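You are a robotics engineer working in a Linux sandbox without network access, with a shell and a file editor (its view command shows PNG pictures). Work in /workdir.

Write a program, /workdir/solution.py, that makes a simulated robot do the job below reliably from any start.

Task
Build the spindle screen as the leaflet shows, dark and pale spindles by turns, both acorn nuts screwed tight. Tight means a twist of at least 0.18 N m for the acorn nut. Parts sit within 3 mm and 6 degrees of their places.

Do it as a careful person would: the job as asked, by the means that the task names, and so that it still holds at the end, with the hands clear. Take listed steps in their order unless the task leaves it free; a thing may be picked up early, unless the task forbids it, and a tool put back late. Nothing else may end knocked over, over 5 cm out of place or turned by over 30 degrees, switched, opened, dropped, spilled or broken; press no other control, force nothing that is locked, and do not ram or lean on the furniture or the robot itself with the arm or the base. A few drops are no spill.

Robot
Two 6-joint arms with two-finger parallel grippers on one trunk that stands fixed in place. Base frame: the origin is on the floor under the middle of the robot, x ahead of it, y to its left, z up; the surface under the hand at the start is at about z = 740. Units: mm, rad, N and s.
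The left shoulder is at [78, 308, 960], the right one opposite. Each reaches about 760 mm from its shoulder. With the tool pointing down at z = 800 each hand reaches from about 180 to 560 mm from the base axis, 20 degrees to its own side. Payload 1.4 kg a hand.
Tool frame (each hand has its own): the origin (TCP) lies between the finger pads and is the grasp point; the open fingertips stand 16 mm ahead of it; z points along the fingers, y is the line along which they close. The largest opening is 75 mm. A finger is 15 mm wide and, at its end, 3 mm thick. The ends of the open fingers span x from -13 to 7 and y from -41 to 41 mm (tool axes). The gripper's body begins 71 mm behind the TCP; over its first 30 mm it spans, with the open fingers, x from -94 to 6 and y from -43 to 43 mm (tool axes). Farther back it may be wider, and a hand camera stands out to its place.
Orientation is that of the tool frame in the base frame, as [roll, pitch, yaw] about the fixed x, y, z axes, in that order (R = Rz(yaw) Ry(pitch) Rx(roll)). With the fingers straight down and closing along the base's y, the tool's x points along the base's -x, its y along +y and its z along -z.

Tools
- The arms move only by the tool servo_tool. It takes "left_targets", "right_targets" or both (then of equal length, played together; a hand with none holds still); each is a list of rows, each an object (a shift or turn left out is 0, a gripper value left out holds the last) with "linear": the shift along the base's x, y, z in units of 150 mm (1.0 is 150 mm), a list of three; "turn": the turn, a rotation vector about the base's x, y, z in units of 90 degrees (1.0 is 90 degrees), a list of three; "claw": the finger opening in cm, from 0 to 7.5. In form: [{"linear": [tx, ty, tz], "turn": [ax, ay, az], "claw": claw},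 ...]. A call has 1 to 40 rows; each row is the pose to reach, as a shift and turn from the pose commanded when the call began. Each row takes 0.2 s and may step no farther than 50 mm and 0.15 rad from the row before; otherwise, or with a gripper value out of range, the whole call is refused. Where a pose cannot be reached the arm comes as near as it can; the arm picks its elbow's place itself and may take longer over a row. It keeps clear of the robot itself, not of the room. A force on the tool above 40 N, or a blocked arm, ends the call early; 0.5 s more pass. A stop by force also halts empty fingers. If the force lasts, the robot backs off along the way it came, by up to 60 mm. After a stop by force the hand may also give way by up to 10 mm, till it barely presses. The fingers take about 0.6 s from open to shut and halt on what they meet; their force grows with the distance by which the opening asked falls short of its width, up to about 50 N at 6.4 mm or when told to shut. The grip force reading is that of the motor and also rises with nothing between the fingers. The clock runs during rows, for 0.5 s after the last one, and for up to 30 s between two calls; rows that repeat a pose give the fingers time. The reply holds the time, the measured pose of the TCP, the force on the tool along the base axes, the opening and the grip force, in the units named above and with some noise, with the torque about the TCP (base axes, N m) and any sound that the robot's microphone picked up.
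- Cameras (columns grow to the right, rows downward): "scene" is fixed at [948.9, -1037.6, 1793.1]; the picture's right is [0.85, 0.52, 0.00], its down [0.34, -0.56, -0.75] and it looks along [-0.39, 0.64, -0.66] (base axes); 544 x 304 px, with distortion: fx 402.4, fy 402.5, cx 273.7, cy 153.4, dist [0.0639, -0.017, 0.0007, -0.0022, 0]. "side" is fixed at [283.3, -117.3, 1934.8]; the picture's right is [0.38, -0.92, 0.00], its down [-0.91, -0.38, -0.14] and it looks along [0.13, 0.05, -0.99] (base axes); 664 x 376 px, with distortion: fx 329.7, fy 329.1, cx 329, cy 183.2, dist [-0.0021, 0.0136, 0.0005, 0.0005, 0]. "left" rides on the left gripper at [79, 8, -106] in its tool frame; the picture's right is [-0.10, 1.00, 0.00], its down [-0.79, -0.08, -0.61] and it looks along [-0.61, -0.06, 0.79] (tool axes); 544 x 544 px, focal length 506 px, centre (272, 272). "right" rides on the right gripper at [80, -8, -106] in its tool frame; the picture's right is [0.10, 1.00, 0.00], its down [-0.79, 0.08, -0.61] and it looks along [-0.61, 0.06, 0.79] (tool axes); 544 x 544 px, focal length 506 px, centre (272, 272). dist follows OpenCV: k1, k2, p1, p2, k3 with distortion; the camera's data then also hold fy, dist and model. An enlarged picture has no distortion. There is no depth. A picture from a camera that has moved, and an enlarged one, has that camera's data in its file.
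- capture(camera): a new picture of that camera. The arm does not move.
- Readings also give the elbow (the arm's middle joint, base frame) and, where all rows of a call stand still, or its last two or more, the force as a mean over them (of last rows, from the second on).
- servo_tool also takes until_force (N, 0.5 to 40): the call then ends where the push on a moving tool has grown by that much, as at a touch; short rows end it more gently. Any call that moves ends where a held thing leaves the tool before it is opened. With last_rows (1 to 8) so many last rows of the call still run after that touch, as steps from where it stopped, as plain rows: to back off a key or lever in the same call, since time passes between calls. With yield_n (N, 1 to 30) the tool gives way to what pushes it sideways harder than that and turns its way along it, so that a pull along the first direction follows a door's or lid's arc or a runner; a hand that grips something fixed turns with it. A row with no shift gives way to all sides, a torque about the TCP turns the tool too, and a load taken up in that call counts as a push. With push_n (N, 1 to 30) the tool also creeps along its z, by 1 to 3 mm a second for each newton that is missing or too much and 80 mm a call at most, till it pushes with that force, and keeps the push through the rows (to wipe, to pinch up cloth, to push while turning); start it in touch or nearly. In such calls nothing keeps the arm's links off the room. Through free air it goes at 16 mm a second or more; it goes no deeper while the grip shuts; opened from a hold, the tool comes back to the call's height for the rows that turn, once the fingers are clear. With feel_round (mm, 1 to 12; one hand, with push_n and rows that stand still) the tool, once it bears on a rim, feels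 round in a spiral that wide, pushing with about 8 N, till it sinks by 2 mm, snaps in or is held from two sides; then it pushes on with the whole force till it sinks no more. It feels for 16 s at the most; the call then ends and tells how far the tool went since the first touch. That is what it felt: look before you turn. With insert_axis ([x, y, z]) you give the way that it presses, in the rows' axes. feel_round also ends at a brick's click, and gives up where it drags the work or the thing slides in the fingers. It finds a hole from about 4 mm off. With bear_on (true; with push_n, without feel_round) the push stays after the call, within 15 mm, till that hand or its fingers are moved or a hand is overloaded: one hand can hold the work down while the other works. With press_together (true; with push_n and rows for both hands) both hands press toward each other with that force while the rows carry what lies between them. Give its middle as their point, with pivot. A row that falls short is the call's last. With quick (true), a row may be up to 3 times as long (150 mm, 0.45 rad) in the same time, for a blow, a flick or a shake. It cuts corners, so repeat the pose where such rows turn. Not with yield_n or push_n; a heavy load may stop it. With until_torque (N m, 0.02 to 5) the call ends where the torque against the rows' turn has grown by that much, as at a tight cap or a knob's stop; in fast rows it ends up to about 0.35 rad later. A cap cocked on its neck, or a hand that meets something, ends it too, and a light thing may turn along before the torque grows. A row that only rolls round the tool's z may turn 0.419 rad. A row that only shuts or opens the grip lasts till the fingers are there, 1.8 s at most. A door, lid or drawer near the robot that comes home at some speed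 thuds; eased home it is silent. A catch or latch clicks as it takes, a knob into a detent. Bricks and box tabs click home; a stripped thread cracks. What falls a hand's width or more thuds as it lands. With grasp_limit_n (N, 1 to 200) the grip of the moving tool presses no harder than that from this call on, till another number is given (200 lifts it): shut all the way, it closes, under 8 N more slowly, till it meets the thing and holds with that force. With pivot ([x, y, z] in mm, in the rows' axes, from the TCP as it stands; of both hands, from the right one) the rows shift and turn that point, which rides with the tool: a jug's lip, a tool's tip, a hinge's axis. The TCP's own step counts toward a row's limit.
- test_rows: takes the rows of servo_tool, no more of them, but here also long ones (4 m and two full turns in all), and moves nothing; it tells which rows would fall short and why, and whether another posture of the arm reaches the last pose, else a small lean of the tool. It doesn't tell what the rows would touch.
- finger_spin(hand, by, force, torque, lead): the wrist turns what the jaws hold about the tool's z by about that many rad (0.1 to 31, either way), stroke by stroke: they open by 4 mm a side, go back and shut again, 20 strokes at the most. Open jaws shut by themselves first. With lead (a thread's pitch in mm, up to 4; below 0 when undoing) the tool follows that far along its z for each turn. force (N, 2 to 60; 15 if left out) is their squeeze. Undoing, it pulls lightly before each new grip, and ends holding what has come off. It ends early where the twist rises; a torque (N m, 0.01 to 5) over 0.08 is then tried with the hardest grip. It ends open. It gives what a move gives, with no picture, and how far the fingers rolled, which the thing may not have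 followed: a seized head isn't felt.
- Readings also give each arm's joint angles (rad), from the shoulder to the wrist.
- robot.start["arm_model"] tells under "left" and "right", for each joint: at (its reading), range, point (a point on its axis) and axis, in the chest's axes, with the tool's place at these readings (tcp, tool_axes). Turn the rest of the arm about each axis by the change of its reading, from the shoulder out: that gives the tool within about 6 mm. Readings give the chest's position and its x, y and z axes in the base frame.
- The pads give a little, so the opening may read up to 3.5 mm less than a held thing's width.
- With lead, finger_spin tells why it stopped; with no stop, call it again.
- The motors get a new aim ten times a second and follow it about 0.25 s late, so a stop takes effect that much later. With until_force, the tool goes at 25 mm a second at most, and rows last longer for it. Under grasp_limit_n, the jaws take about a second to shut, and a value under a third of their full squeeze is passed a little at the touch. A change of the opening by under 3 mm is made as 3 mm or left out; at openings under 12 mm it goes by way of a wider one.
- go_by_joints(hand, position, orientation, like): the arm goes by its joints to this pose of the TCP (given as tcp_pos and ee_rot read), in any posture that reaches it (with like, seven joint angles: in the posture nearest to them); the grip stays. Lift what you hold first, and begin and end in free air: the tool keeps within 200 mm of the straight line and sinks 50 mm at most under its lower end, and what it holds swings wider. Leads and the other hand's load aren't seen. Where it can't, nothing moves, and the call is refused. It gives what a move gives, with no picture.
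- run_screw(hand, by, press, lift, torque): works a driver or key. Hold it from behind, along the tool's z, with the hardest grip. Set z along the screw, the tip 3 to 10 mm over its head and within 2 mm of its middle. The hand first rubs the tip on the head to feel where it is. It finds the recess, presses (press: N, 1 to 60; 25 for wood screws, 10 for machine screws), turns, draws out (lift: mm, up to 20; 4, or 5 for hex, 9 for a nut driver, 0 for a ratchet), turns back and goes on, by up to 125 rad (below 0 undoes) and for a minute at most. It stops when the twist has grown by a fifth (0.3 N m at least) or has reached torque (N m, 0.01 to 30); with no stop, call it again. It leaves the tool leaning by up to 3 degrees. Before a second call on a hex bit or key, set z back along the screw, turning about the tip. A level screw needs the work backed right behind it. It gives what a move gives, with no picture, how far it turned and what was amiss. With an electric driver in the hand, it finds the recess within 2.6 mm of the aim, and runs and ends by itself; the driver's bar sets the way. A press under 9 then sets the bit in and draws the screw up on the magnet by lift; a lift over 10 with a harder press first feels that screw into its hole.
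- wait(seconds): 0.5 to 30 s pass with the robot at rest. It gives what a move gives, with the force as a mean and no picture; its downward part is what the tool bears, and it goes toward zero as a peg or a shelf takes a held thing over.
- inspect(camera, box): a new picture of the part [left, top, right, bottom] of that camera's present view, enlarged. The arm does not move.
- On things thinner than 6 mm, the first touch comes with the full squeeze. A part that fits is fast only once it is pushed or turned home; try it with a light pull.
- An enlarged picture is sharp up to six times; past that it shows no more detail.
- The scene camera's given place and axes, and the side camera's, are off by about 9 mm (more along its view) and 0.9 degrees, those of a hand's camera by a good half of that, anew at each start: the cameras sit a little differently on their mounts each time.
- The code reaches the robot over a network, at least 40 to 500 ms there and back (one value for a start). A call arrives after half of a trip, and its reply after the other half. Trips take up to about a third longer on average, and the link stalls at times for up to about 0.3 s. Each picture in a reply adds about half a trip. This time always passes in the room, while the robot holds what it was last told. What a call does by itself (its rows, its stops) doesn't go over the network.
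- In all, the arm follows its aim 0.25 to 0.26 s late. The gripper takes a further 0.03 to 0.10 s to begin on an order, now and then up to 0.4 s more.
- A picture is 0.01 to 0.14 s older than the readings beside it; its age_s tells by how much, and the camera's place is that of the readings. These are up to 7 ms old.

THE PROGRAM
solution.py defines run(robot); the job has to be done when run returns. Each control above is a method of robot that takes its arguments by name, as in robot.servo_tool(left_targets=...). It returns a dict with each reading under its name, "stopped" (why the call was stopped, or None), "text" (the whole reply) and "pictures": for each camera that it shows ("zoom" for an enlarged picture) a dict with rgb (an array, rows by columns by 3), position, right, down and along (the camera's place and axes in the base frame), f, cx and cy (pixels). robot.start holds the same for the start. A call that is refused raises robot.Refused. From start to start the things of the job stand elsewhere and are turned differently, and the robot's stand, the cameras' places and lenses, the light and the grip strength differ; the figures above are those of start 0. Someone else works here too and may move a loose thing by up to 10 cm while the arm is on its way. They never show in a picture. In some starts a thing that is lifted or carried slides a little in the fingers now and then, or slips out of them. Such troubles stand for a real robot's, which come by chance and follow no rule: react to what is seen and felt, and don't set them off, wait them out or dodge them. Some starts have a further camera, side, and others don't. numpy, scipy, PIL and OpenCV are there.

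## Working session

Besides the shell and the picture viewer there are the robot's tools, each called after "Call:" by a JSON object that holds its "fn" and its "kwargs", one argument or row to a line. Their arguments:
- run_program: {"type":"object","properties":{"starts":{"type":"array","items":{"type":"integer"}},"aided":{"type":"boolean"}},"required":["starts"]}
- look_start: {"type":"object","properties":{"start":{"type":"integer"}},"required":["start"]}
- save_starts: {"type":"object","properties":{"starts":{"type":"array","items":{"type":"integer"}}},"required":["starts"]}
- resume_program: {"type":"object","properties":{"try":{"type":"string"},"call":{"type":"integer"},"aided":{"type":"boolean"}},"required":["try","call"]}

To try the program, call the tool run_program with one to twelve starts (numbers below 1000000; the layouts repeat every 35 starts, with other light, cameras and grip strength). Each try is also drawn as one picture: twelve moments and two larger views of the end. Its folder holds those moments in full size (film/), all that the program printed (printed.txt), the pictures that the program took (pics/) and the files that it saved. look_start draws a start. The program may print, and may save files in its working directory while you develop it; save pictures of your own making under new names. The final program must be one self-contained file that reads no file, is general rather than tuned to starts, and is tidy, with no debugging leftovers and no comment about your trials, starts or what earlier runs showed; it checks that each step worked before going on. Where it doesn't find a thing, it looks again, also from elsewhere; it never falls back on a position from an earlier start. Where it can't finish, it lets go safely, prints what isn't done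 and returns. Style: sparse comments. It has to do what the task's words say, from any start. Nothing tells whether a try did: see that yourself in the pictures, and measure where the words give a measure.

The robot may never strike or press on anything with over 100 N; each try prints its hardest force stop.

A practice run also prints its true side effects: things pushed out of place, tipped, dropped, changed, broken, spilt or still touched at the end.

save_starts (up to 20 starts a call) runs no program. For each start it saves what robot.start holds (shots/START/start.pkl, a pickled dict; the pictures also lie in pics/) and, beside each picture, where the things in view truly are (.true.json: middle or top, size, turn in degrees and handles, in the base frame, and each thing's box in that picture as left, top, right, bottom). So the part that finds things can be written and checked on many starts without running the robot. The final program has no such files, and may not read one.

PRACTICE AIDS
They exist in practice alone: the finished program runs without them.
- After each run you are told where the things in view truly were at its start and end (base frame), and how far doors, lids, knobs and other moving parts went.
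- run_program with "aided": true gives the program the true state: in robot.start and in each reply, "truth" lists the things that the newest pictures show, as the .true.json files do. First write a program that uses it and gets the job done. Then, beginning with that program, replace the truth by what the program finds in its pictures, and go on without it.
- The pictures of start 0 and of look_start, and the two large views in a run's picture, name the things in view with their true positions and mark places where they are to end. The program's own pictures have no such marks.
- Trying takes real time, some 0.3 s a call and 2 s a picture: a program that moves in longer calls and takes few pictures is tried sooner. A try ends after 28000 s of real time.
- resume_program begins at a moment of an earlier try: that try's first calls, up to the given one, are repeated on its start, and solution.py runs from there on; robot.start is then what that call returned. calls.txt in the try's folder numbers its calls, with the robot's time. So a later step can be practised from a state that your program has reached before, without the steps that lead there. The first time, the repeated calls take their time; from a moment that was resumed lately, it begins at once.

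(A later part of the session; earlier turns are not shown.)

```bash
cd /workdir; wc -l dev/src/*; cat dev/src/1_base.py
```

```text
  358 dev/src/1_base.py
  158 dev/src/2_arm.py
  293 dev/src/3_vision.py
  131 dev/src/4_world.py
  940 total
"""Builds the spindle screen.

One Kalman filter holds the poses of the parts and the errors of arms and cameras. Pictures
correct it by fitting the parts' outlines; every move is planned and checked against it.
"""
import itertools

import cv2
import numpy as np
from scipy.spatial import ConvexHull
from scipy.spatial.transform import Rotation

TABLE = 740.0
UP = np.array([0.0, 0.0, 1.0])
DEG = np.pi / 180

# Sizes of the kit, in mm. Each part's frame lies under its middle, with x along its length.
HOLES = 42.0 * np.arange(-3, 4)
ROD_X, ROD_TOP = 168.0, 207.0
PLINTH_TOP, RAIL_HEIGHT = 34.0, 22.0
PIN, SPINDLE_LENGTH = 10.0, 78.0
SLOTS = [(x, -27.5) for x in (-75, -25, 25, 75)] + [(x, 27.5) for x in (-50, 0, 50)]
SPINDLE_END = [(2.4, 0), (4, 3), (4, 10), (7.5, 10), (7.5, 14), (5, 17.5)]
SPINDLE_HALF = {
    "dark": SPINDLE_END + [(5.6, 23), (7.5, 27), (5.1, 29.6), (9.1, 34), (9.8, 39)],
    "pale": SPINDLE_END + [(8, 21), (9, 26), (7.7, 30.8), (4.8, 35), (8, 37), (8, 39)],
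}
ROD_PROFILE = [(5, PLINTH_TOP), (5, 191), (4, 193), (4, 205.5), (3, ROD_TOP)]
NUT_PROFILE = [(10, 0), (12, 6), (12, 14), (9, 22), (4, 29), (0.5, 33)]


class Trouble(Exception):
    """A step that could not be done."""


# ---------------------------------------------------------------- geometry

def unit(v):
    return v / (np.linalg.norm(v, axis=-1, keepdims=True) + 1e-12)


def rot(vector):
    return cv2.Rodrigues(np.array(vector, float))[0]


def rotvec(R):
    return Rotation.from_matrix(R).as_rotvec()


def pose(p=(0, 0, 0), R=np.eye(3)):
    T = np.eye(4)
    T[:3, :3], T[:3, 3] = R, p
    return T


def flat(x, y, yaw, z=TABLE):
    return pose((x, y, z), rot(yaw * UP))


def raised(T, height):
    return pose(height * UP) @ T


def inv(T):
    return np.linalg.inv(T)


def apply(T, X):
    return np.asarray(X, float) @ T[..., :3, :3].swapaxes(-1, -2) + (T[:3, 3] if T.ndim == 2 else T[:, None, :3, 3])


def wrap(angle, period=2 * np.pi):
    return (angle + period / 2) % period - period / 2


def yaw_of(T):
    return np.arctan2(T[1, 0], T[0, 0])


def tilt_of(T):
    return np.arccos(np.clip(T[2, 2], -1, 1))


def tool_pose(p, heading, lean):
    """Fingers down and the camera looking along heading; lean swings the fingers that way."""
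    return pose(p, rot(heading * UP) @ rot((0, -lean, 0)) @ np.diag([-1.0, 1.0, -1.0]))


def corners(lo, hi):
    return np.array(list(itertools.product(*zip(lo, hi))), float)


# A shape gives its outline from an eye as points, directions and outward normals, tells which
# points it hides, how far points are from it, and stands in for itself as a cloud of balls.

class Hull:
    def __init__(self, points, lines=()):
        self.points, self.lines = np.array(points, float), lines
        planes = ConvexHull(self.points).equations
        self.planes = planes[np.unique(planes.round(4), axis=0, return_index=True)[1]]

    def outline(self, eye, step):
        found = []
        for a, b, first, last, count in self.lines:
            a, b = self.points[a], self.points[b]
            X = a + np.linspace(first, last, count)[:, None] * (b - a)
            D = np.tile(unit(b - a), (count, 1))
            N = unit(np.cross(D, X - eye))
            found.append((X, D, N * np.sign(N @ (a - self.points.mean(0)))[:, None]))
        return found

    def heights(self, X):
        return X @ self.planes[:, :3].T + self.planes[:, 3]

    def distance(self, X):
        return self.heights(X).max(-1)

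    def hides(self, X, eye, skin=0.05):
        a, b = self.heights(X) + skin, self.heights(eye) + skin
        t = a / np.where(np.abs(a - b) < 1e-9, 1e-9, a - b)
        enter, leave = np.where(a > 0, t, 0).max(1), np.where(b > 0, t, 1).min(1)
        return (enter < leave) & ~((a > 0) & (b > 0)).any(1)


class Box(Hull):
    def __init__(self, lo, hi, bevel=0.0):
        super().__init__(corners(lo, hi))
        self.lo, self.hi, self.bevel = np.array(lo, float), np.array(hi, float), bevel

    def outline(self, eye, step):
        lo, hi, found = self.lo + self.bevel, self.hi - self.bevel, []
        for a, sb, sc in itertools.product(range(3), (-1, 1), (-1, 1)):
            b, c = (a + 1) % 3, (a + 2) % 3
            p = np.zeros(3)
            p[b], p[c] = (hi if sb > 0 else lo)[b], (hi if sc > 0 else lo)[c]
            faces = int(sb * (eye[b] - p[b]) > 0) + int(sc * (eye[c] - p[c]) > 0)
            if faces == 1 or (faces == 2 and not self.bevel):
                t = np.arange(lo[a] + step / 2, hi[a], step)
                D = np.tile(np.eye(3)[a], (len(t), 1))
                X = p + t[:, None] * D
                N = unit(np.cross(D, X - eye))
                N *= np.sign(N[:, b] * sb + N[:, c] * sc + 1e-9)[:, None]
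                found.append((X + self.bevel * N, D, N))
        return found

    def hides(self, X, eye):
        return super().hides(X, eye, 0.3 * self.bevel + 0.05)

    def balls(self):
        x, y = (np.linspace(a, b, int((b - a) / 14) + 2) for a, b in zip(self.lo[:2], self.hi[:2]))
        return np.array([(a, b, self.hi[2], 0) for a in x for b in y])


class Rim:
    def __init__(self, at, radius):
        self.at, self.radius = np.array(at, float), radius

    def outline(self, eye, step):
        if eye[2] - self.at[2] < 0.2 * np.linalg.norm(eye - self.at) or step > 2.5 * self.radius:
            return []
        a = np.arange(16) * np.pi / 8
        N = np.c_[np.cos(a), np.sin(a), 0 * a]
        return [(self.at + self.radius * N, np.cross(UP, N), N)]


class Lathe:
    def __init__(self, profile, at=(0, 0, 0)):
        self.r, self.z = np.array(profile, float).T
        self.at = np.array(at, float)
        self.levels = np.unique(np.r_[np.arange(self.z[0], self.z[-1]), self.z])
        self.radii = np.maximum(*(np.interp(self.levels + d, self.z, self.r) for d in (-1e-3, 1e-3)))
        self.points = self.at + np.array([(r * np.cos(a), r * np.sin(a), z)
                                          for r, z in profile for a in np.arange(8) * np.pi / 4])

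    def outline(self, eye, step):
        e = eye - self.at
        r, z = np.r_[0, self.r, 0], np.r_[self.z[0], self.z, self.z[-1]]
        dr, dz = np.diff(r), np.diff(z)
        length = np.hypot(dr, dz) + 1e-9
        nr, nz = dz / length, -dr / length
        # Each cone face is in view within this angle of the eye's bearing.
        cosine = (nr * r[:-1] - nz * (e[2] - z[:-1])) / (np.maximum(nr, 1e-6) * (np.hypot(*e[:2]) + 1e-9))
        span = np.arccos(np.clip(cosine, -1, 1))
        rows = []
        for k in range(len(dr)):
            if abs(cosine[k]) < 1 and length[k] > 0.8:
                n = int(np.ceil(length[k] / (step if length[k] > 30 else 0.5 * step)))
                rows += [(r[k] + t * dr[k], z[k] + t * dz[k], span[k], nr[k], nz[k], 0)
                         for t in (np.arange(n) + 0.5) / n]
            if k and dr[k - 1] * dz[k] > dz[k - 1] * dr[k]:
                n = int(abs(span[k] - span[k - 1]) * r[k] / (0.5 * step) + 0.5)
                rows += [(r[k], z[k], span[k - 1] + t * (span[k] - span[k - 1]), nr[k] + nr[k - 1], nz[k] + nz[k - 1], 1)
                         for t in (np.arange(n) + 0.5) / max(n, 1)]
        if not rows:
            return []
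        r, z, span, nr, nz, ring = np.tile(rows, (2, 1)).T
        bearing = np.arctan2(e[1], e[0]) + span * np.repeat([1, -1], len(rows))
        c, s = np.cos(bearing), np.sin(bearing)
        X = np.c_[r * c, r * s, z] + self.at
        D = np.where(ring[:, None] > 0, np.c_[-s, c, 0 * c], np.c_[-nz * c, -nz * s, nr])
        N = unit(np.cross(D, X - eye))
        N *= np.sign((N * np.c_[nr * c, nr * s, nz]).sum(1))[:, None]
        beside = X + 0.5 * N
        free = ~self.hides(beside + 100 * unit(beside - eye), eye)
        return [(X[free], D[free], N[free])]

    def distance(self, X):
        X = X - self.at
        beyond = np.maximum(self.z[0] - X[..., 2], X[..., 2] - self.z[-1])
        return np.maximum(np.hypot(X[..., 0], X[..., 1]) - np.interp(X[..., 2], self.levels, self.radii), beyond)

    def hides(self, X, eye):
        P, d = X - self.at, eye - X
        t = np.clip(-(P[:, :2] * d[:, :2]).sum(1) / ((d[:, :2] ** 2).sum(1) + 1e-9), 0, 1)
        nearest = P + t[:, None] * d
        gap = np.hypot(nearest[:, 0], nearest[:, 1])
        hidden = gap < np.interp(nearest[:, 2], self.levels, self.radii, 0, 0)
        k = np.flatnonzero((gap < self.r.max()) & ~hidden)
        P, d = P[k], d[k]
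        t = (self.levels - P[:, 2:]) / np.where(np.abs(d[:, 2:]) < 1e-6, 1e-6, d[:, 2:])
        inside = np.hypot(P[:, :1] + t * d[:, :1], P[:, 1:2] + t * d[:, 1:2]) < self.radii
        hidden[k] = (inside & (t > 0) & (t < 1)).any(1)
        return hidden

    def balls(self):
        z = np.arange(self.z[-1] - 3, self.z[0], -6.0)
        return np.c_[self.at + np.outer(z, UP), np.interp(z, self.levels, self.radii)]


# ---------------------------------------------------------------- what is known, and how well

class Belief:
    """Joint Gaussian over small errors of all frames."""

    def __init__(self):
        self.frames, self.P = [], np.zeros((0, 0))

    def add(self, frame, count):
        self.frames.append(frame)
        self.P = np.pad(self.P, (0, count))
        return np.arange(len(self.P) - count, len(self.P))

    def nudge(self, delta):
        for frame in self.frames:
            if delta[frame.slots].any():
                frame.nudge(delta[frame.slots])

    def posterior(self, information):
        P = np.linalg.solve(np.eye(len(self.P)) + self.P @ information, self.P)
        return (P + P.T) / 2

    def save(self):
        return self.P.copy(), [dict(vars(frame)) for frame in self.frames]

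    def restore(self, saved):
        self.P = saved[0].copy()
        for frame, values in zip(self.frames, saved[1]):
            vars(frame).update(values)


def spread(across, up, tilt, turn):
    """Standard deviations of a pose, from mm and degrees."""
    return np.array([across, across, up, tilt * DEG, tilt * DEG, turn * DEG])


class Frame:
    def __init__(self, belief, parent, T, sd):
        self.belief, self.slots = belief, belief.add(self, len(sd))
        self.place(parent, T, sd)

    def place(self, parent, T, sd):
        self.parent, self.T = parent, T
        self.belief.P[self.slots], self.belief.P[:, self.slots] = 0, 0
        self.loosen(sd)

    def loosen(self, sd):
        self.belief.P[self.slots, self.slots] += np.square(sd)

    def nudge(self, delta):
        self.T = self.T @ pose(delta[:3], rot(delta[3:]))

    def world(self):
        return self.T if self.parent is None else self.parent.world() @ self.T

    def own_twists(self):
        W = self.world()
        axes = W[:3, :3].T
        return np.block([[axes, 0 * axes], [np.cross(W[:3, 3], axes), axes]]).T

    def twists(self):
        """How each error moves this frame: a point X goes by v + w x X, with (v, w) a column."""
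        A = np.zeros((6, len(self.belief.P))) if self.parent is None else self.parent.twists()
        A[:, self.slots] = self.own_twists()
        return A

    def doubt(self, other, point):
        """Largest standard deviation of one of this frame's points, relative to another frame."""
        A = self.twists() - other.twists()
        A = A[:3] + np.cross(A[3:].T, apply(self.world(), point)).T
        return np.sqrt(np.linalg.eigvalsh(A @ self.belief.P @ A.T)[-1])


class Body(Frame):
    def __init__(self, belief, name, solids, rims=(), patches=()):
        super().__init__(belief, None, pose(), np.zeros(6))
        self.name, self.solids, self.rims, self.patches = name, solids, list(rims), patches
        self.known = False
        self.points = np.vstack([solid.points for solid in solids])
        self.balls = np.vstack([solid.balls() for solid in solids if not type(solid) is Hull] or [np.zeros((0, 4))])

    def put(self, parent, T, sd):
        self.place(parent, T, sd)
        self.known = True

    def present(self):
        return self.known and (not isinstance(self.parent, Body) or self.parent.present())

    def at(self, *point):
        return apply(self.world(), point or (0, 0, 0))

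    def cloud(self, T=None):
        return np.c_[apply(self.world() if T is None else T, self.balls[:, :3]), self.balls[:, 3]]


def make_plinth(belief):
    solids = [Box((-200, -50, 0), (200, 50, 20), 4), Box((-190, -26, 20), (190, 26, PLINTH_TOP))]
    rods = [Lathe(ROD_PROFILE, (x, 0, 0)) for x in (-ROD_X, ROD_X)]
    return Body(belief, "plinth", solids + rods, [Rim((x, 0, PLINTH_TOP), 4.2) for x in HOLES],
                [("red", np.vstack([solid.points for solid in solids]))])


def make_rail(belief, inlaid):
    length, width = (190, 17) if inlaid else (185, 13)
    bar = Box((-length, -width, 0), (length, width, RAIL_HEIGHT))
    rims = [Rim((x, 0, RAIL_HEIGHT), 5.9 if inlaid else 5.7) for x in (-ROD_X, ROD_X)]
    if inlaid:
        inlay = corners((-145, -10, RAIL_HEIGHT), (145, 10, RAIL_HEIGHT))
        return Body(belief, "inlaid rail", [bar], rims, [("red", bar.points), ("bright", inlay)])
    rims += [Rim((x, 0, RAIL_HEIGHT), 4.5) for x in HOLES]
    return Body(belief, "pierced rail", [bar], rims, [("red", bar.points)])


def make_rack(belief, shade):
    block = Box((-98, -50, 0), (98, 50, 20))
    return Body(belief, shade + " rack", [block], [], [("yellow", block.points)])


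def make_spindle(belief, shade):
    half = SPINDLE_HALF[shade]
    profile = half + [(r, SPINDLE_LENGTH - z) for r, z in half[-2::-1]]
    return Body(belief, shade + " spindle", [Lathe(profile)])


def make_nut(belief):
    acorn = Lathe(NUT_PROFILE)
    return Body(belief, "nut", [acorn], [], [("yellow", acorn.points)])
```

```bash
cd /workdir; cat dev/src/2_arm.py; cat dev/src/3_vision.py
```

```text
# ---------------------------------------------------------------- arms

# From each joint to the next, the joints' axes and their ranges.
LINKS = np.array([(0, 0, 0), (20, 0, 0), (0, 0, 264), (-60, 0, 245), (0, 0, 74), (0, 0, 0), (44, 0, 166.4)])
AXES = np.eye(3)[[2, 1, 1, 1, 0, 2]]
LOWEST = np.array([-2.5, -1.53, 0.03, -1.536, -1.53, -2.06])
HIGHEST = np.array([2.5, 2.05, 3.04, 1.536, 1.53, 2.06])

# One finger, with y counted from its pad, and the edges of it that the hand's camera sees.
FINGER = np.array([(6.19, 0, 16), (6.65, 2.74, 16.94), (6.64, 7.65, -11.1), (6.6, 24.59, -51.69),
                   (-17.03, 0, 2.18), (-4.4, 0, 16), (-57.28, 2.75, -42.03), (6.19, 0, -58), (-70, 0, -58),
                   (-70, 25, -58), (6.6, 25, -58), (-4.4, 2.74, 16.5)])
FINGER_EDGES = [(1, 2, 0.15, 0.85, 8), (2, 3, 0.1, 0.7, 12), (0, 1, 0.3, 0.7, 2), (5, 4, 0.3, 0.8, 3), (4, 6, 0.1, 0.9, 12)]
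PALM = Box((-94, -45, -101), (7, 45, -57))
HAND_BALLS = np.array([(-44, 0, z, 33) for z in (-115, -140, -166)] + [(x, 0, -116, 12) for x in range(0, 71, 14)])


class Joints(Frame):
    """The arm's chain; its errors are offsets of the joints and their give under gravity."""

    def __init__(self, belief, base):
        super().__init__(belief, base, pose(), DEG * np.array([0.3, 0.5, 0.7, 3, 0.7, 1.5, 0.04, 0.08, 0.2, 0.25]))
        self.errors = DEG * np.array([0, 0, 0, 0, 0, 0, 0.04, 0.1, 0.4, 0.5])
        self.q, self.load = np.zeros(6), 0.0

    @staticmethod
    def chain(q):
        frames = [pose(link, rot(axis * angle)) for link, axis, angle in zip(LINKS, AXES, q)] + [pose(LINKS[6])]
        return np.array(list(itertools.accumulate(frames, np.matmul)))

    @staticmethod
    def solve(T):
        """Joint angles for tool poses, how many mm of stretch are to spare, and balls round the links."""
        R = T[..., :3, :3]
        wrist = T[..., :3, 3] - R @ LINKS[6]
        swing = np.arctan2(wrist[..., 1], wrist[..., 0])
        c, s = np.cos(swing)[..., None], np.sin(swing)[..., None]
        radial, across = c * R[..., 0, :] + s * R[..., 1, :], c * R[..., 1, :] - s * R[..., 0, :]
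        pitch = np.arctan2(radial[..., 2], R[..., 2, 2]) % (2 * np.pi)
        r = np.hypot(wrist[..., 0], wrist[..., 1]) - LINKS[1, 0] - LINKS[4, 2] * np.sin(pitch)
        z = wrist[..., 2] - LINKS[4, 2] * np.cos(pitch)
        upper, fore = LINKS[2, 2], np.linalg.norm(LINKS[3])
        bend = np.arccos(np.clip((r * r + z * z - upper ** 2 - fore ** 2) / (2 * upper * fore), -1, 1))
        shoulder = np.arctan2(r, z) - np.arctan2(fore * np.sin(bend), upper + fore * np.cos(bend))
        elbow = bend - np.arctan2(LINKS[3, 0], LINKS[3, 2])
        q = np.stack([swing, shoulder, elbow, pitch - shoulder - elbow, -np.arcsin(np.clip(across[..., 2], -1, 1)),
                      np.arctan2(across[..., 0], across[..., 1])], -1)
        top = upper * np.stack([np.sin(shoulder), np.cos(shoulder)])
        end = np.stack([r, z])
        motor = end + LINKS[4, 2] * np.stack([np.sin(pitch), np.cos(pitch)]) - 62 * np.stack([np.cos(pitch), -np.sin(pitch)])
        spots = [t * top for t in (0.2, 0.4, 0.6, 0.8)] + [top + t * (end - top) for t in np.linspace(0, 1, 7)] + [motor]
        out, up = np.moveaxis(np.array(spots), 0, -1)
        out = out + LINKS[1, 0]
        return q, upper + fore - np.hypot(r, z), np.stack([out * c, out * s, up, np.full_like(up, 40)], -1)

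    def error_map(self, q):
        F = self.chain(q)
        p = F[:, :3, 3]
        weights = [(1, (p[1] + p[2]) / 2, 12), (2, (p[2] + p[3]) / 2, 12), (3, p[4], 4),
                   (5, apply(F[6], (-45, 0, -100)), 10), (5, p[6], self.load)]
        M = np.eye(6, 10)
        for j in range(1, 5):
            moment = sum(np.cross(at - p[j], -newtons * UP) for link, at, newtons in weights if link >= j)
            M[j, 5 + j] = moment @ F[j, :3, :3] @ AXES[j] / 1000
        return M

    def nudge(self, delta):
        self.errors = self.errors + delta
        self.T = self.chain(self.q + self.map @ self.errors)[6]

    def follow(self, q):
        self.q, self.map = q, self.error_map(q)
        self.nudge(0)

    def own_twists(self):
        F = self.parent.world() @ self.chain(self.q + self.map @ self.errors)[:6]
        axes = np.einsum("jab,jb->ja", F[:, :3, :3], AXES)
        return np.c_[np.cross(F[:, :3, 3], axes), axes].T @ self.map


class Arm(Frame):
    """The true tool frame. Its own error is what the chain's model misses; that fades as it moves."""

    WANDER = spread(0.5, 0.5, 0.12, 0.15)

    def __init__(self, belief, name, start):
        self.name, self.side = name, 1 if name == "left" else -1
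        points = np.array(start["arm_model"][name]["point"]) + start["chest position"]
        self.foot = pose((points[0, 0], points[0, 1], points[1, 2]))
        self.base = Frame(belief, None, self.foot, [15, 4, 6, 0.2 * DEG, 0.8 * DEG, 0.2 * DEG])
        self.joints = Joints(belief, self.base)
        super().__init__(belief, self.joints, pose(), self.WANDER)
        self.reading, self.opening, self.held = None, None, None
        self.note(start)
        self.command = self.reading
        self.mount = inv(self.reading) @ camera_pose(start["pictures"][name])
        self.camera = Frame(belief, self, self.mount, spread(4, 4, 0.5, 0.5))
        self.balls = np.vstack([HAND_BALLS, np.r_[apply(self.mount, (0, 0, -12)), 20]])

    def note(self, reply):
        opening = reply[self.name + "_opening"]
        if opening != self.opening:
            self.opening, self.fingers = opening, fingers_at(opening)
        self.force = np.array(reply[self.name + "_wrist_force"])
        self.read(pose(reply[self.name + "_tcp_pos"], Rotation.from_euler("xyz", reply[self.name + "_ee_rot"]).as_matrix()))

    def read(self, T):
        if self.reading is not None:
            step = inv(self.reading) @ T
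            way = np.linalg.norm(step[:3, 3]) + 200 * np.linalg.norm(rotvec(step[:3, :3]))
            keep = np.exp(-way / 30)
            self.T = pose(keep * self.T[:3, 3], rot(keep * rotvec(self.T[:3, :3])))
            self.belief.P[self.slots] *= keep
            self.belief.P[:, self.slots] *= keep
            self.loosen(self.WANDER * np.sqrt(1 - keep ** 2))
        self.reading = T
        self.joints.follow(Joints.solve(inv(self.foot) @ T)[0])

    def reading_for(self, T):
        """What the readings say when the tool is truly at T."""
        q = Joints.solve(inv(self.base.T) @ T @ inv(self.T))[0]
        return self.foot @ Joints.chain(q - self.joints.error_map(q) @ self.joints.errors)[6]

    def reach(self, T):
        """About how many mm the poses lie inside the arm's reach, and the links' balls there."""
        q, spare, balls = Joints.solve(inv(self.base.T) @ T)
        q = q - self.joints.map @ self.joints.errors
        balls[..., :3] = apply(self.base.T, balls[..., :3])
        return np.minimum(spare - 4, 200 * np.minimum(q - LOWEST, HIGHEST - q).min(-1)), balls

    def bearing(self, p):
        return np.arctan2(p[1] - self.foot[1, 3], p[0] - self.foot[0, 3])

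    def link_balls(self):
        W = self.world()
        return np.vstack([self.reach(W)[1], np.c_[apply(W, self.balls[:, :3]), self.balls[:, 3]]])

    def cloud(self):
        ends = np.vstack([PALM.points] + [finger.points for finger in self.fingers])
        return np.vstack([self.link_balls(), np.c_[apply(self.world(), ends), np.full(len(ends), 20)]])


def fingers_at(opening):
    """Each finger as two convex pieces, tip and root."""
    pieces = []
    for side in (1, -1):
        points = (FINGER + (0, opening / 2, 0)) * (1, side, 1)
        knee = np.array([(-29, side * opening / 2, -11.1), (-29, side * (opening / 2 + 7.65), -11.1),
                         (6.19, side * opening / 2, -11.1), points[2]])
        pieces += [Hull(np.vstack([points[[0, 1, 4, 5, 11]], knee])), Hull(np.vstack([points[[3, 6, 7, 8, 9, 10]], knee]))]
    return pieces


def camera_pose(picture):
    u, _, v = np.linalg.svd(np.array([picture["right"], picture["down"], picture["along"]], float).T)
    return pose(picture["position"], u @ v)


# ---------------------------------------------------------------- pictures

class View:
    """A picture together with the frame of the camera that took it."""

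    def __init__(self, name, picture, camera):
        self.name, self.camera, self.rgb = name, camera, picture["rgb"]
        self.f, self.centre = picture["f"], np.array([picture["cx"], picture["cy"]])
        self.size = np.array(self.rgb.shape[1::-1])
        self.light = cv2.GaussianBlur((self.rgb.astype(np.float32) / 255) ** 2.2, (0, 0), 0.7)
        self.maps = {}

    def eye(self):
        return self.camera.world()[:3, 3]

    def project(self, X):
        C = apply(inv(self.camera.world()), X)
        depth = np.maximum(C[..., 2], 1e-3)
        return C[..., :2] / depth[..., None] * self.f + self.centre, depth

    def covers(self, X, border=4):
        u, depth = self.project(X)
        return (depth > 20) & (u > border).all(-1) & (u < self.size - border).all(-1)

    def flow(self, X):
        """Pixel motion of points for a twist of their body."""
        u, depth = self.project(X)
        J = np.concatenate([np.tile(self.f * np.eye(2), (len(X), 1, 1)), (self.centre - u)[:, :, None]], 2)
        J = J / depth[:, None, None] @ self.camera.world()[:3, :3].T
        return np.concatenate([J, np.cross(X[:, None], J)], 2)

    def edges(self, u, normal, width):
        """Offset along the normal to the likeliest edge near each pixel, and that edge's strength."""
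        reach = int(2 * width.max() + 1)
        k = np.arange(-reach - 0.5, reach + 0.75, 0.5)
        line = 0
        for aside in (-1.2, 0, 1.2):
            xy = (u - 0.5 + aside * normal[:, ::-1] * (-1, 1))[:, None] + k[:, None] * normal[:, None]
            line = line + cv2.remap(self.light, xy.astype(np.float32), None, cv2.INTER_CUBIC,
                                    borderMode=cv2.BORDER_REPLICATE) / 3
        level = 1.8 * (np.maximum(line, 0).mean((1, 2)) + 0.004) ** 0.55
        G, k = contrast(line[:, 2:] - line[:, :-2]) / level[:, None], k[1:-1]
        peak = np.zeros(G.shape, bool)
        peak[:, 1:-1] = (G[:, 1:-1] >= G[:, 2:]) & (G[:, 1:-1] > G[:, :-2])
        merit = peak * G / (G + 0.02) * np.exp(-0.5 * (k / width[:, None]) ** 2)
        i, j = np.arange(len(u)), np.clip(merit.argmax(1), 1, len(k) - 2)
        a, b, c = G[i, j - 1], G[i, j], G[i, j + 1]
        return k[j] + 0.5 * np.clip(0.5 * (a - c) / (a - 2 * b + c - 1e-9), -1, 1), peak[i, j] * b

    def edge_maps(self, blur):
        """For eight directions, how much each pixel looks like an edge across that direction."""
        if blur not in self.maps:
            image = cv2.GaussianBlur(self.light, (0, 0), 0.8) ** 0.35
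            gx, gy = (cv2.Sobel(image, cv2.CV_32F, a, 1 - a) / 8 for a in (1, 0))
            G = np.array([contrast(float(np.cos(a)) * gx + float(np.sin(a)) * gy) for a in np.arange(8) * np.pi / 8])
            G = G / (G + 0.02)
            self.maps[blur] = np.array([np.pad(cv2.GaussianBlur(g, (0, 0), blur), 1) for g in G - 0.8 * np.roll(G, 4, 0)])
        return self.maps[blur]

    def tints(self, X):
        """Log red/green, log green/blue and brightness where a grid of points shows."""
        image = cv2.GaussianBlur(self.rgb.astype(np.float32), (0, 0), 0.7) + 4
        u = np.clip(self.project(X)[0] - 0.5, -9, 9999).astype(np.float32)
        r, g, b = cv2.split(cv2.remap(image, u, None, cv2.INTER_LINEAR, borderMode=cv2.BORDER_REPLICATE))
        return np.log(r / g), np.log(g / b), g


def contrast(change):
    grey = change.mean(-1)
    return np.sqrt(grey ** 2 + 6 * ((change - grey[..., None]) ** 2).mean(-1))


class Grid:
    """Cells over the table top, as seen from above."""

    CELL = 3.0
    ORIGIN = np.array([90.0, -720.0])
    SHAPE = (270, 480)

    @classmethod
    def points(cls, height):
        xy = np.moveaxis(np.indices(cls.SHAPE), 0, -1) * cls.CELL + cls.ORIGIN
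        return np.dstack([xy, np.full(cls.SHAPE, TABLE + height)])

    @classmethod
    def cells(cls, X):
        return np.round((X[..., :2] - cls.ORIGIN) / cls.CELL).astype(int)

    @staticmethod
    def fill(image, cells, value=1):
        return cv2.fillConvexPoly(image, cv2.convexHull(np.int32(cells[:, ::-1])), value)

    @classmethod
    def grown(cls, mask, mm):
        return cv2.distanceTransform(np.uint8(mask == 0), cv2.DIST_L2, 5) <= mm / cls.CELL


class Vision:
    GOOD = 0.42
    LEVEL = 11.0

    def __init__(self, belief, arms, bodies):
        self.belief, self.arms, self.bodies = belief, arms, bodies
        self.random = np.random.default_rng(0)
        self.table_tint = {}

    def hidden(self, view, X, bodies=()):
        eye, hidden = view.eye(), np.zeros(len(X), bool)
        for frame, solids in [(b, b.solids) for b in bodies] + [(a, a.fingers + [PALM]) for a in self.arms]:
            back = inv(frame.world())
            local, local_eye = apply(back, X), apply(back, eye)
            for solid in solids:
                hidden |= solid.hides(local, local_eye)
        depth = np.linalg.norm(X - eye, axis=1)
        ray = (X - eye) / depth[:, None]
        for arm in self.arms:
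            for ball in arm.link_balls() if view.camera.parent is not arm else ():
                along = ray @ (ball[:3] - eye)
                hidden |= (along > 0) & (along < depth) & (((ball[:3] - eye) ** 2).sum() - along ** 2 < (ball[3] + 8) ** 2)
        return hidden

    def outlines(self, view, bodies, screened=True):
        """For each body in view: points of its outline in its own frame, and their normals in the picture."""
        eye, rows, near = view.eye(), [], []
        for body in self.bodies if screened else bodies:
            W = body.world()
            if not body.present() or not view.covers(apply(W, np.vstack([body.points, body.balls[:, :3]])), -150).any():
                continue
            near.append(body)
            step = np.clip(10 * np.linalg.norm(W[:3, 3] - eye) / view.f, 3, 14)
            for shape in body.solids + body.rims if body in bodies else ():
                for X, D, N in shape.outline(apply(inv(W), eye), step):
                    rows.append(np.c_[X, apply(W, X), D @ W[:3, :3].T, N @ W[:3, :3].T, np.full(len(X), len(near) - 1)])
        rows = np.vstack(rows + [np.zeros((0, 13))])
        rows = rows[view.covers(rows[:, 3:6])]
        if screened and len(rows):
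            X = rows[:, 3:6]
            rows = rows[~self.hidden(view, X + 0.4 * rows[:, 9:12] + 0.5 * unit(eye - X), near)]
        along = view.project(rows[:, 3:6] + 0.1 * rows[:, 6:9])[0] - view.project(rows[:, 3:6])[0]
        normal = unit(along[:, ::-1] * (1, -1))
        return {body: (rows[k, :3], normal[k]) for i, body in enumerate(near) if (k := rows[:, 12] == i).sum() >= 6}

    def align(self, view, outlines, P):
        """Random search over the few ways in which these outlines may be far off, as P has it."""
        X = np.vstack([apply(body.world(), local) for body, (local, _) in outlines.items()])
        normal = np.vstack([n for _, n in outlines.values()])
        owner = np.repeat(np.arange(len(outlines)), [len(n) for _, n in outlines.values()])
        k = self.random.permutation(len(X))[:300]
        A = np.array([body.twists() - view.camera.twists() for body in outlines])
        G = (view.flow(X[k]) @ A[owner[k]]).reshape(2 * len(k), -1)
        variance, modes = np.linalg.eigh(G @ P @ G.T) if len(k) < 60 else self.main_modes(G, P)
        keep = np.flatnonzero(variance > 1.8 ** 2 * len(k))[::-1][:6]
        if not len(keep):
            return np.zeros(len(P)), P
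        modes, size = modes[:, keep], np.sqrt(variance[keep])
        pixels = size / np.sqrt(len(k))
        u = view.project(X[k])[0]
        direction = np.round(np.arctan2(normal[k, 1], normal[k, 0]) / (np.pi / 8)).astype(int) % 8
        z = 1.3 * self.random.normal(size=(int(np.clip(30 * np.prod(pixels / 1.5), 300, 9000)), len(keep)))
        for blur, stride in ((3.0, 3.0), (3.0, 2.0), (1.2, 1.2), (1.2, 0.6), (1.2, 0.0)):
            v = np.clip(u + (z @ (modes * size).T).reshape(len(z), -1, 2) + 1, 0, view.size + 1).astype(int)
            merit = view.edge_maps(blur)[direction, v[..., 1], v[..., 0]].mean(1) - 0.002 * (z * z).sum(1)
            best = z[np.argsort(-merit)[:25]]
            z = np.vstack([best, np.repeat(best, 40, 0) + self.random.normal(size=(1000, len(keep))) * stride / pixels])
        gain = P @ G.T @ modes / size
        return gain @ best[0], P - gain * (1 - (1.5 / pixels) ** 2) @ gain.T

    @staticmethod
    def main_modes(G, P):
        Q, R = np.linalg.qr(G)
        variance, modes = np.linalg.eigh(R @ P @ R.T)
        return variance, Q @ modes

    def fit(self, view, bodies, first_guess=None, screened=True):
        """Fits the bodies' outlines to the picture. Gives each one's match, and the surprise in it."""
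        belief = self.belief
        moved, P = np.zeros(len(belief.P)), belief.P if first_guess is None else first_guess
        outlines = self.outlines(view, bodies, screened)
        standing = [body for body in outlines if not any(body.parent is arm for arm in self.arms)]
        for group in [standing, standing] + [[body] for body in outlines]:
            if any(self.blur(view, body, outlines[body][0], P) > 3 for body in group if body in outlines):
                delta, narrowed = self.align(view, {body: outlines[body] for body in group if body in outlines}, P)
                belief.nudge(delta)
                moved = moved + delta
                P = narrowed + (0.02 * P if group is standing else 0)
                if group is standing:
                    outlines = self.outlines(view, bodies, screened)
        match, surprise = {}, 0.0
        for k, width in enumerate((4, 3, 2.2, 1.6, 1.2, 1, 1)):
            if k in (0, 4):
                outlines = self.outlines(view, bodies, screened)
            information, pull, match = np.zeros(P.shape), np.zeros(len(P)), {}
            for body, (local, normal) in outlines.items():
                X, A = apply(body.world(), local), body.twists() - view.camera.twists()
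                u, depth = view.project(X)
                rough = np.hypot(0.8, 0.12 * view.f / depth)
                offset, strength = view.edges(u, normal, np.hypot(width, 0.5 * rough))
                weight = strength / (strength + 0.02) / (1 + (offset / (0.55 * width)) ** 2) / rough ** 2
                weight *= min(1.0, 80 / len(X)) / width
                H = np.einsum("ni,nij->nj", normal, view.flow(X))
                normal_matrix = H.T @ (weight[:, None] * H)
                information += A.T @ normal_matrix @ A
                pull += A.T @ (H.T @ (weight * offset) + normal_matrix @ A @ moved)
                match[body] = np.mean((np.abs(offset) < rough) * np.clip(strength / 0.015 - 0.4, 0, 1)), len(X)
            P = belief.posterior(information)
            belief.nudge(P @ pull - moved)
            moved = P @ pull
            surprise = moved @ (pull - information @ moved)
        belief.P = P
        return match, surprise

    @staticmethod
    def blur(view, body, local, P):
        H = view.flow(apply(body.world(), local[::4])).reshape(-1, 6)
        A = body.twists() - view.camera.twists()
        return np.sqrt(2 * np.mean((H @ (A @ P @ A.T) * H).sum(1)))

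    def colours(self, view, height):
        """What each cell of the table looks like, as masks."""
        X = Grid.points(height)
        seen = view.covers(X, 1)
        seen[seen] = ~self.hidden(view, X[seen])
        a, b, level = view.tints(X)
        if view.name not in self.table_tint:
            k = seen & (X[..., 0] > 250) & (level > 45)
            counts, *bins = np.histogram2d(a[k], b[k], 70, [(-0.7, 0.7)] * 2)
            i, j = np.unravel_index(cv2.GaussianBlur(counts, (0, 0), 1).argmax(), counts.shape)
            k &= np.hypot(a - bins[0][i] - 0.01, b - bins[1][j] - 0.01) < 0.06
            self.table_tint[view.name] = [np.median(c[k]) for c in (a, b, level)]
        a0, b0, level0 = self.table_tint[view.name]
        a, b = a - a0, b - b0
        table = seen & (np.abs(a + b) < 0.2) & (np.abs(a - b) < 0.2)
        red = seen & (a > 0.36) & (a > 0.2 + 0.42 * b)
        yellow = seen & ~red & (b > 0.42) & (a > 0.15)
        bright = seen & ~(table | red | yellow) & (level > 0.65 * level0)
        return {"table": table, "red": red, "yellow": yellow, "bright": bright}

    def shadow(self, view, X):
        """Where points seem to lie on the level that the search looks at."""
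        eye = view.eye()
        return eye + (X - eye) * ((TABLE + self.LEVEL - eye[2]) / np.minimum(X[:, 2] - eye[2], -20))[:, None]

    def search(self, view, colours, body, top, near=None):
        """Best place of a standing body by colour: its merit, its pose, and how sure that is."""
        X = Grid.points(0)
        allowed = Grid.grown(top, 6) if near is None else np.linalg.norm(X - near[:3, 3], axis=2) < 135
        taken = np.zeros(Grid.SHAPE, np.uint8)
        for other in self.bodies:
            for solid in other.solids if other is not body and other.present() else ():
                Grid.fill(taken, Grid.cells(self.shadow(view, apply(other.world(), solid.points))))
        taken = Grid.grown(taken, 3) & ~colours["table"]
        free = ~taken & Grid.grown(top, 25)
        red, yellow, bright = (np.float32(colours[name] & free) for name in ("red", "yellow", "bright"))
        table, seen = np.float32(colours["table"]), np.float32(sum(colours.values()) > 0)
        likeness = {"red": red - 0.5 * yellow - 0.5 * bright, "yellow": yellow + 0.3 * red - 0.3 * bright,
                    "bright": bright - 0.5 * (red + yellow)}
        layers = [likeness[name] - table - 0.5 * seen * ~free for name, _ in body.patches]
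        layers.append(table - red - yellow + 0.5 * seen * ~free * (1 - table))
        hits = np.argwhere((likeness[body.patches[0][0]] > 0.5) & Grid.grown(allowed, np.abs(body.points).max()))
        if len(hits) < 12:
            return 0.0, pose(), np.zeros(3)
        half = int(np.hypot(*body.points[:, :2].max(0)) / Grid.CELL) + 18
        lo, hi = np.maximum(hits.min(0) - half // 2, 0), hits.max(0) + half // 2
        crop = np.s_[lo[0]:hi[0], lo[1]:hi[1]]
        middle = X[tuple(np.median(hits, 0).astype(int))][:2] if near is None else near[:2, 3]
        round_body = isinstance(body.solids[0], Lathe)
        yaws = np.arange(0, 180, 2.5) * DEG if near is None else yaw_of(near) + np.arange(-45, 46, 2.5) * DEG
        yaws = yaws[:1] if round_body else yaws
        merits = []
        for yaw in yaws:
            stencil = np.zeros((2 * half + 1,) * 2, np.uint8)
            for k, (_, points) in enumerate(body.patches):
                shape = self.shadow(view, apply(flat(*middle, yaw), points))[:, :2] - middle
                Grid.fill(stencil, np.round(shape / Grid.CELL) + half, k + 1)
            core = stencil * ~Grid.grown(stencil == 0, 4)
            parts = [core == k + 1 for k in range(len(body.patches))] + [Grid.grown(stencil, 14) & ~Grid.grown(stencil, 4)]
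            shares = [0.55 / len(body.patches)] * len(body.patches) + [0.45]
            merit = 0
            for layer, part, share in zip(layers, parts, shares):
                fits, shown = (cv2.filter2D(np.float32(image[crop]), -1, np.float32(part / max(part.sum(), 1)),
                                            borderType=cv2.BORDER_CONSTANT) for image in (layer, seen))
                merit = merit + share * fits * (0.7 / np.maximum(shown, 0.35) + 0.3)
            merits.append(merit)
        merits = np.where(allowed[crop], merits, -1)
        k, i, j = np.nonzero(merits >= merits.max() - 0.015)
        close = np.c_[X[crop][i, j, :2], yaws[k]]
        best = close[merits[k, i, j].argmax()]
        T = flat(*best)
        off = np.c_[(close[:, :2] - best[:2]) @ T[:2, :2], wrap(close[:, 2] - best[2], np.pi)]
        off = off[np.hypot(off[:, 0], off[:, 1]) < np.abs(body.points).max()]
        return merits.max(), T, np.hypot(np.sqrt((off ** 2).mean(0)), (4, 4, 1.5 * DEG))
```

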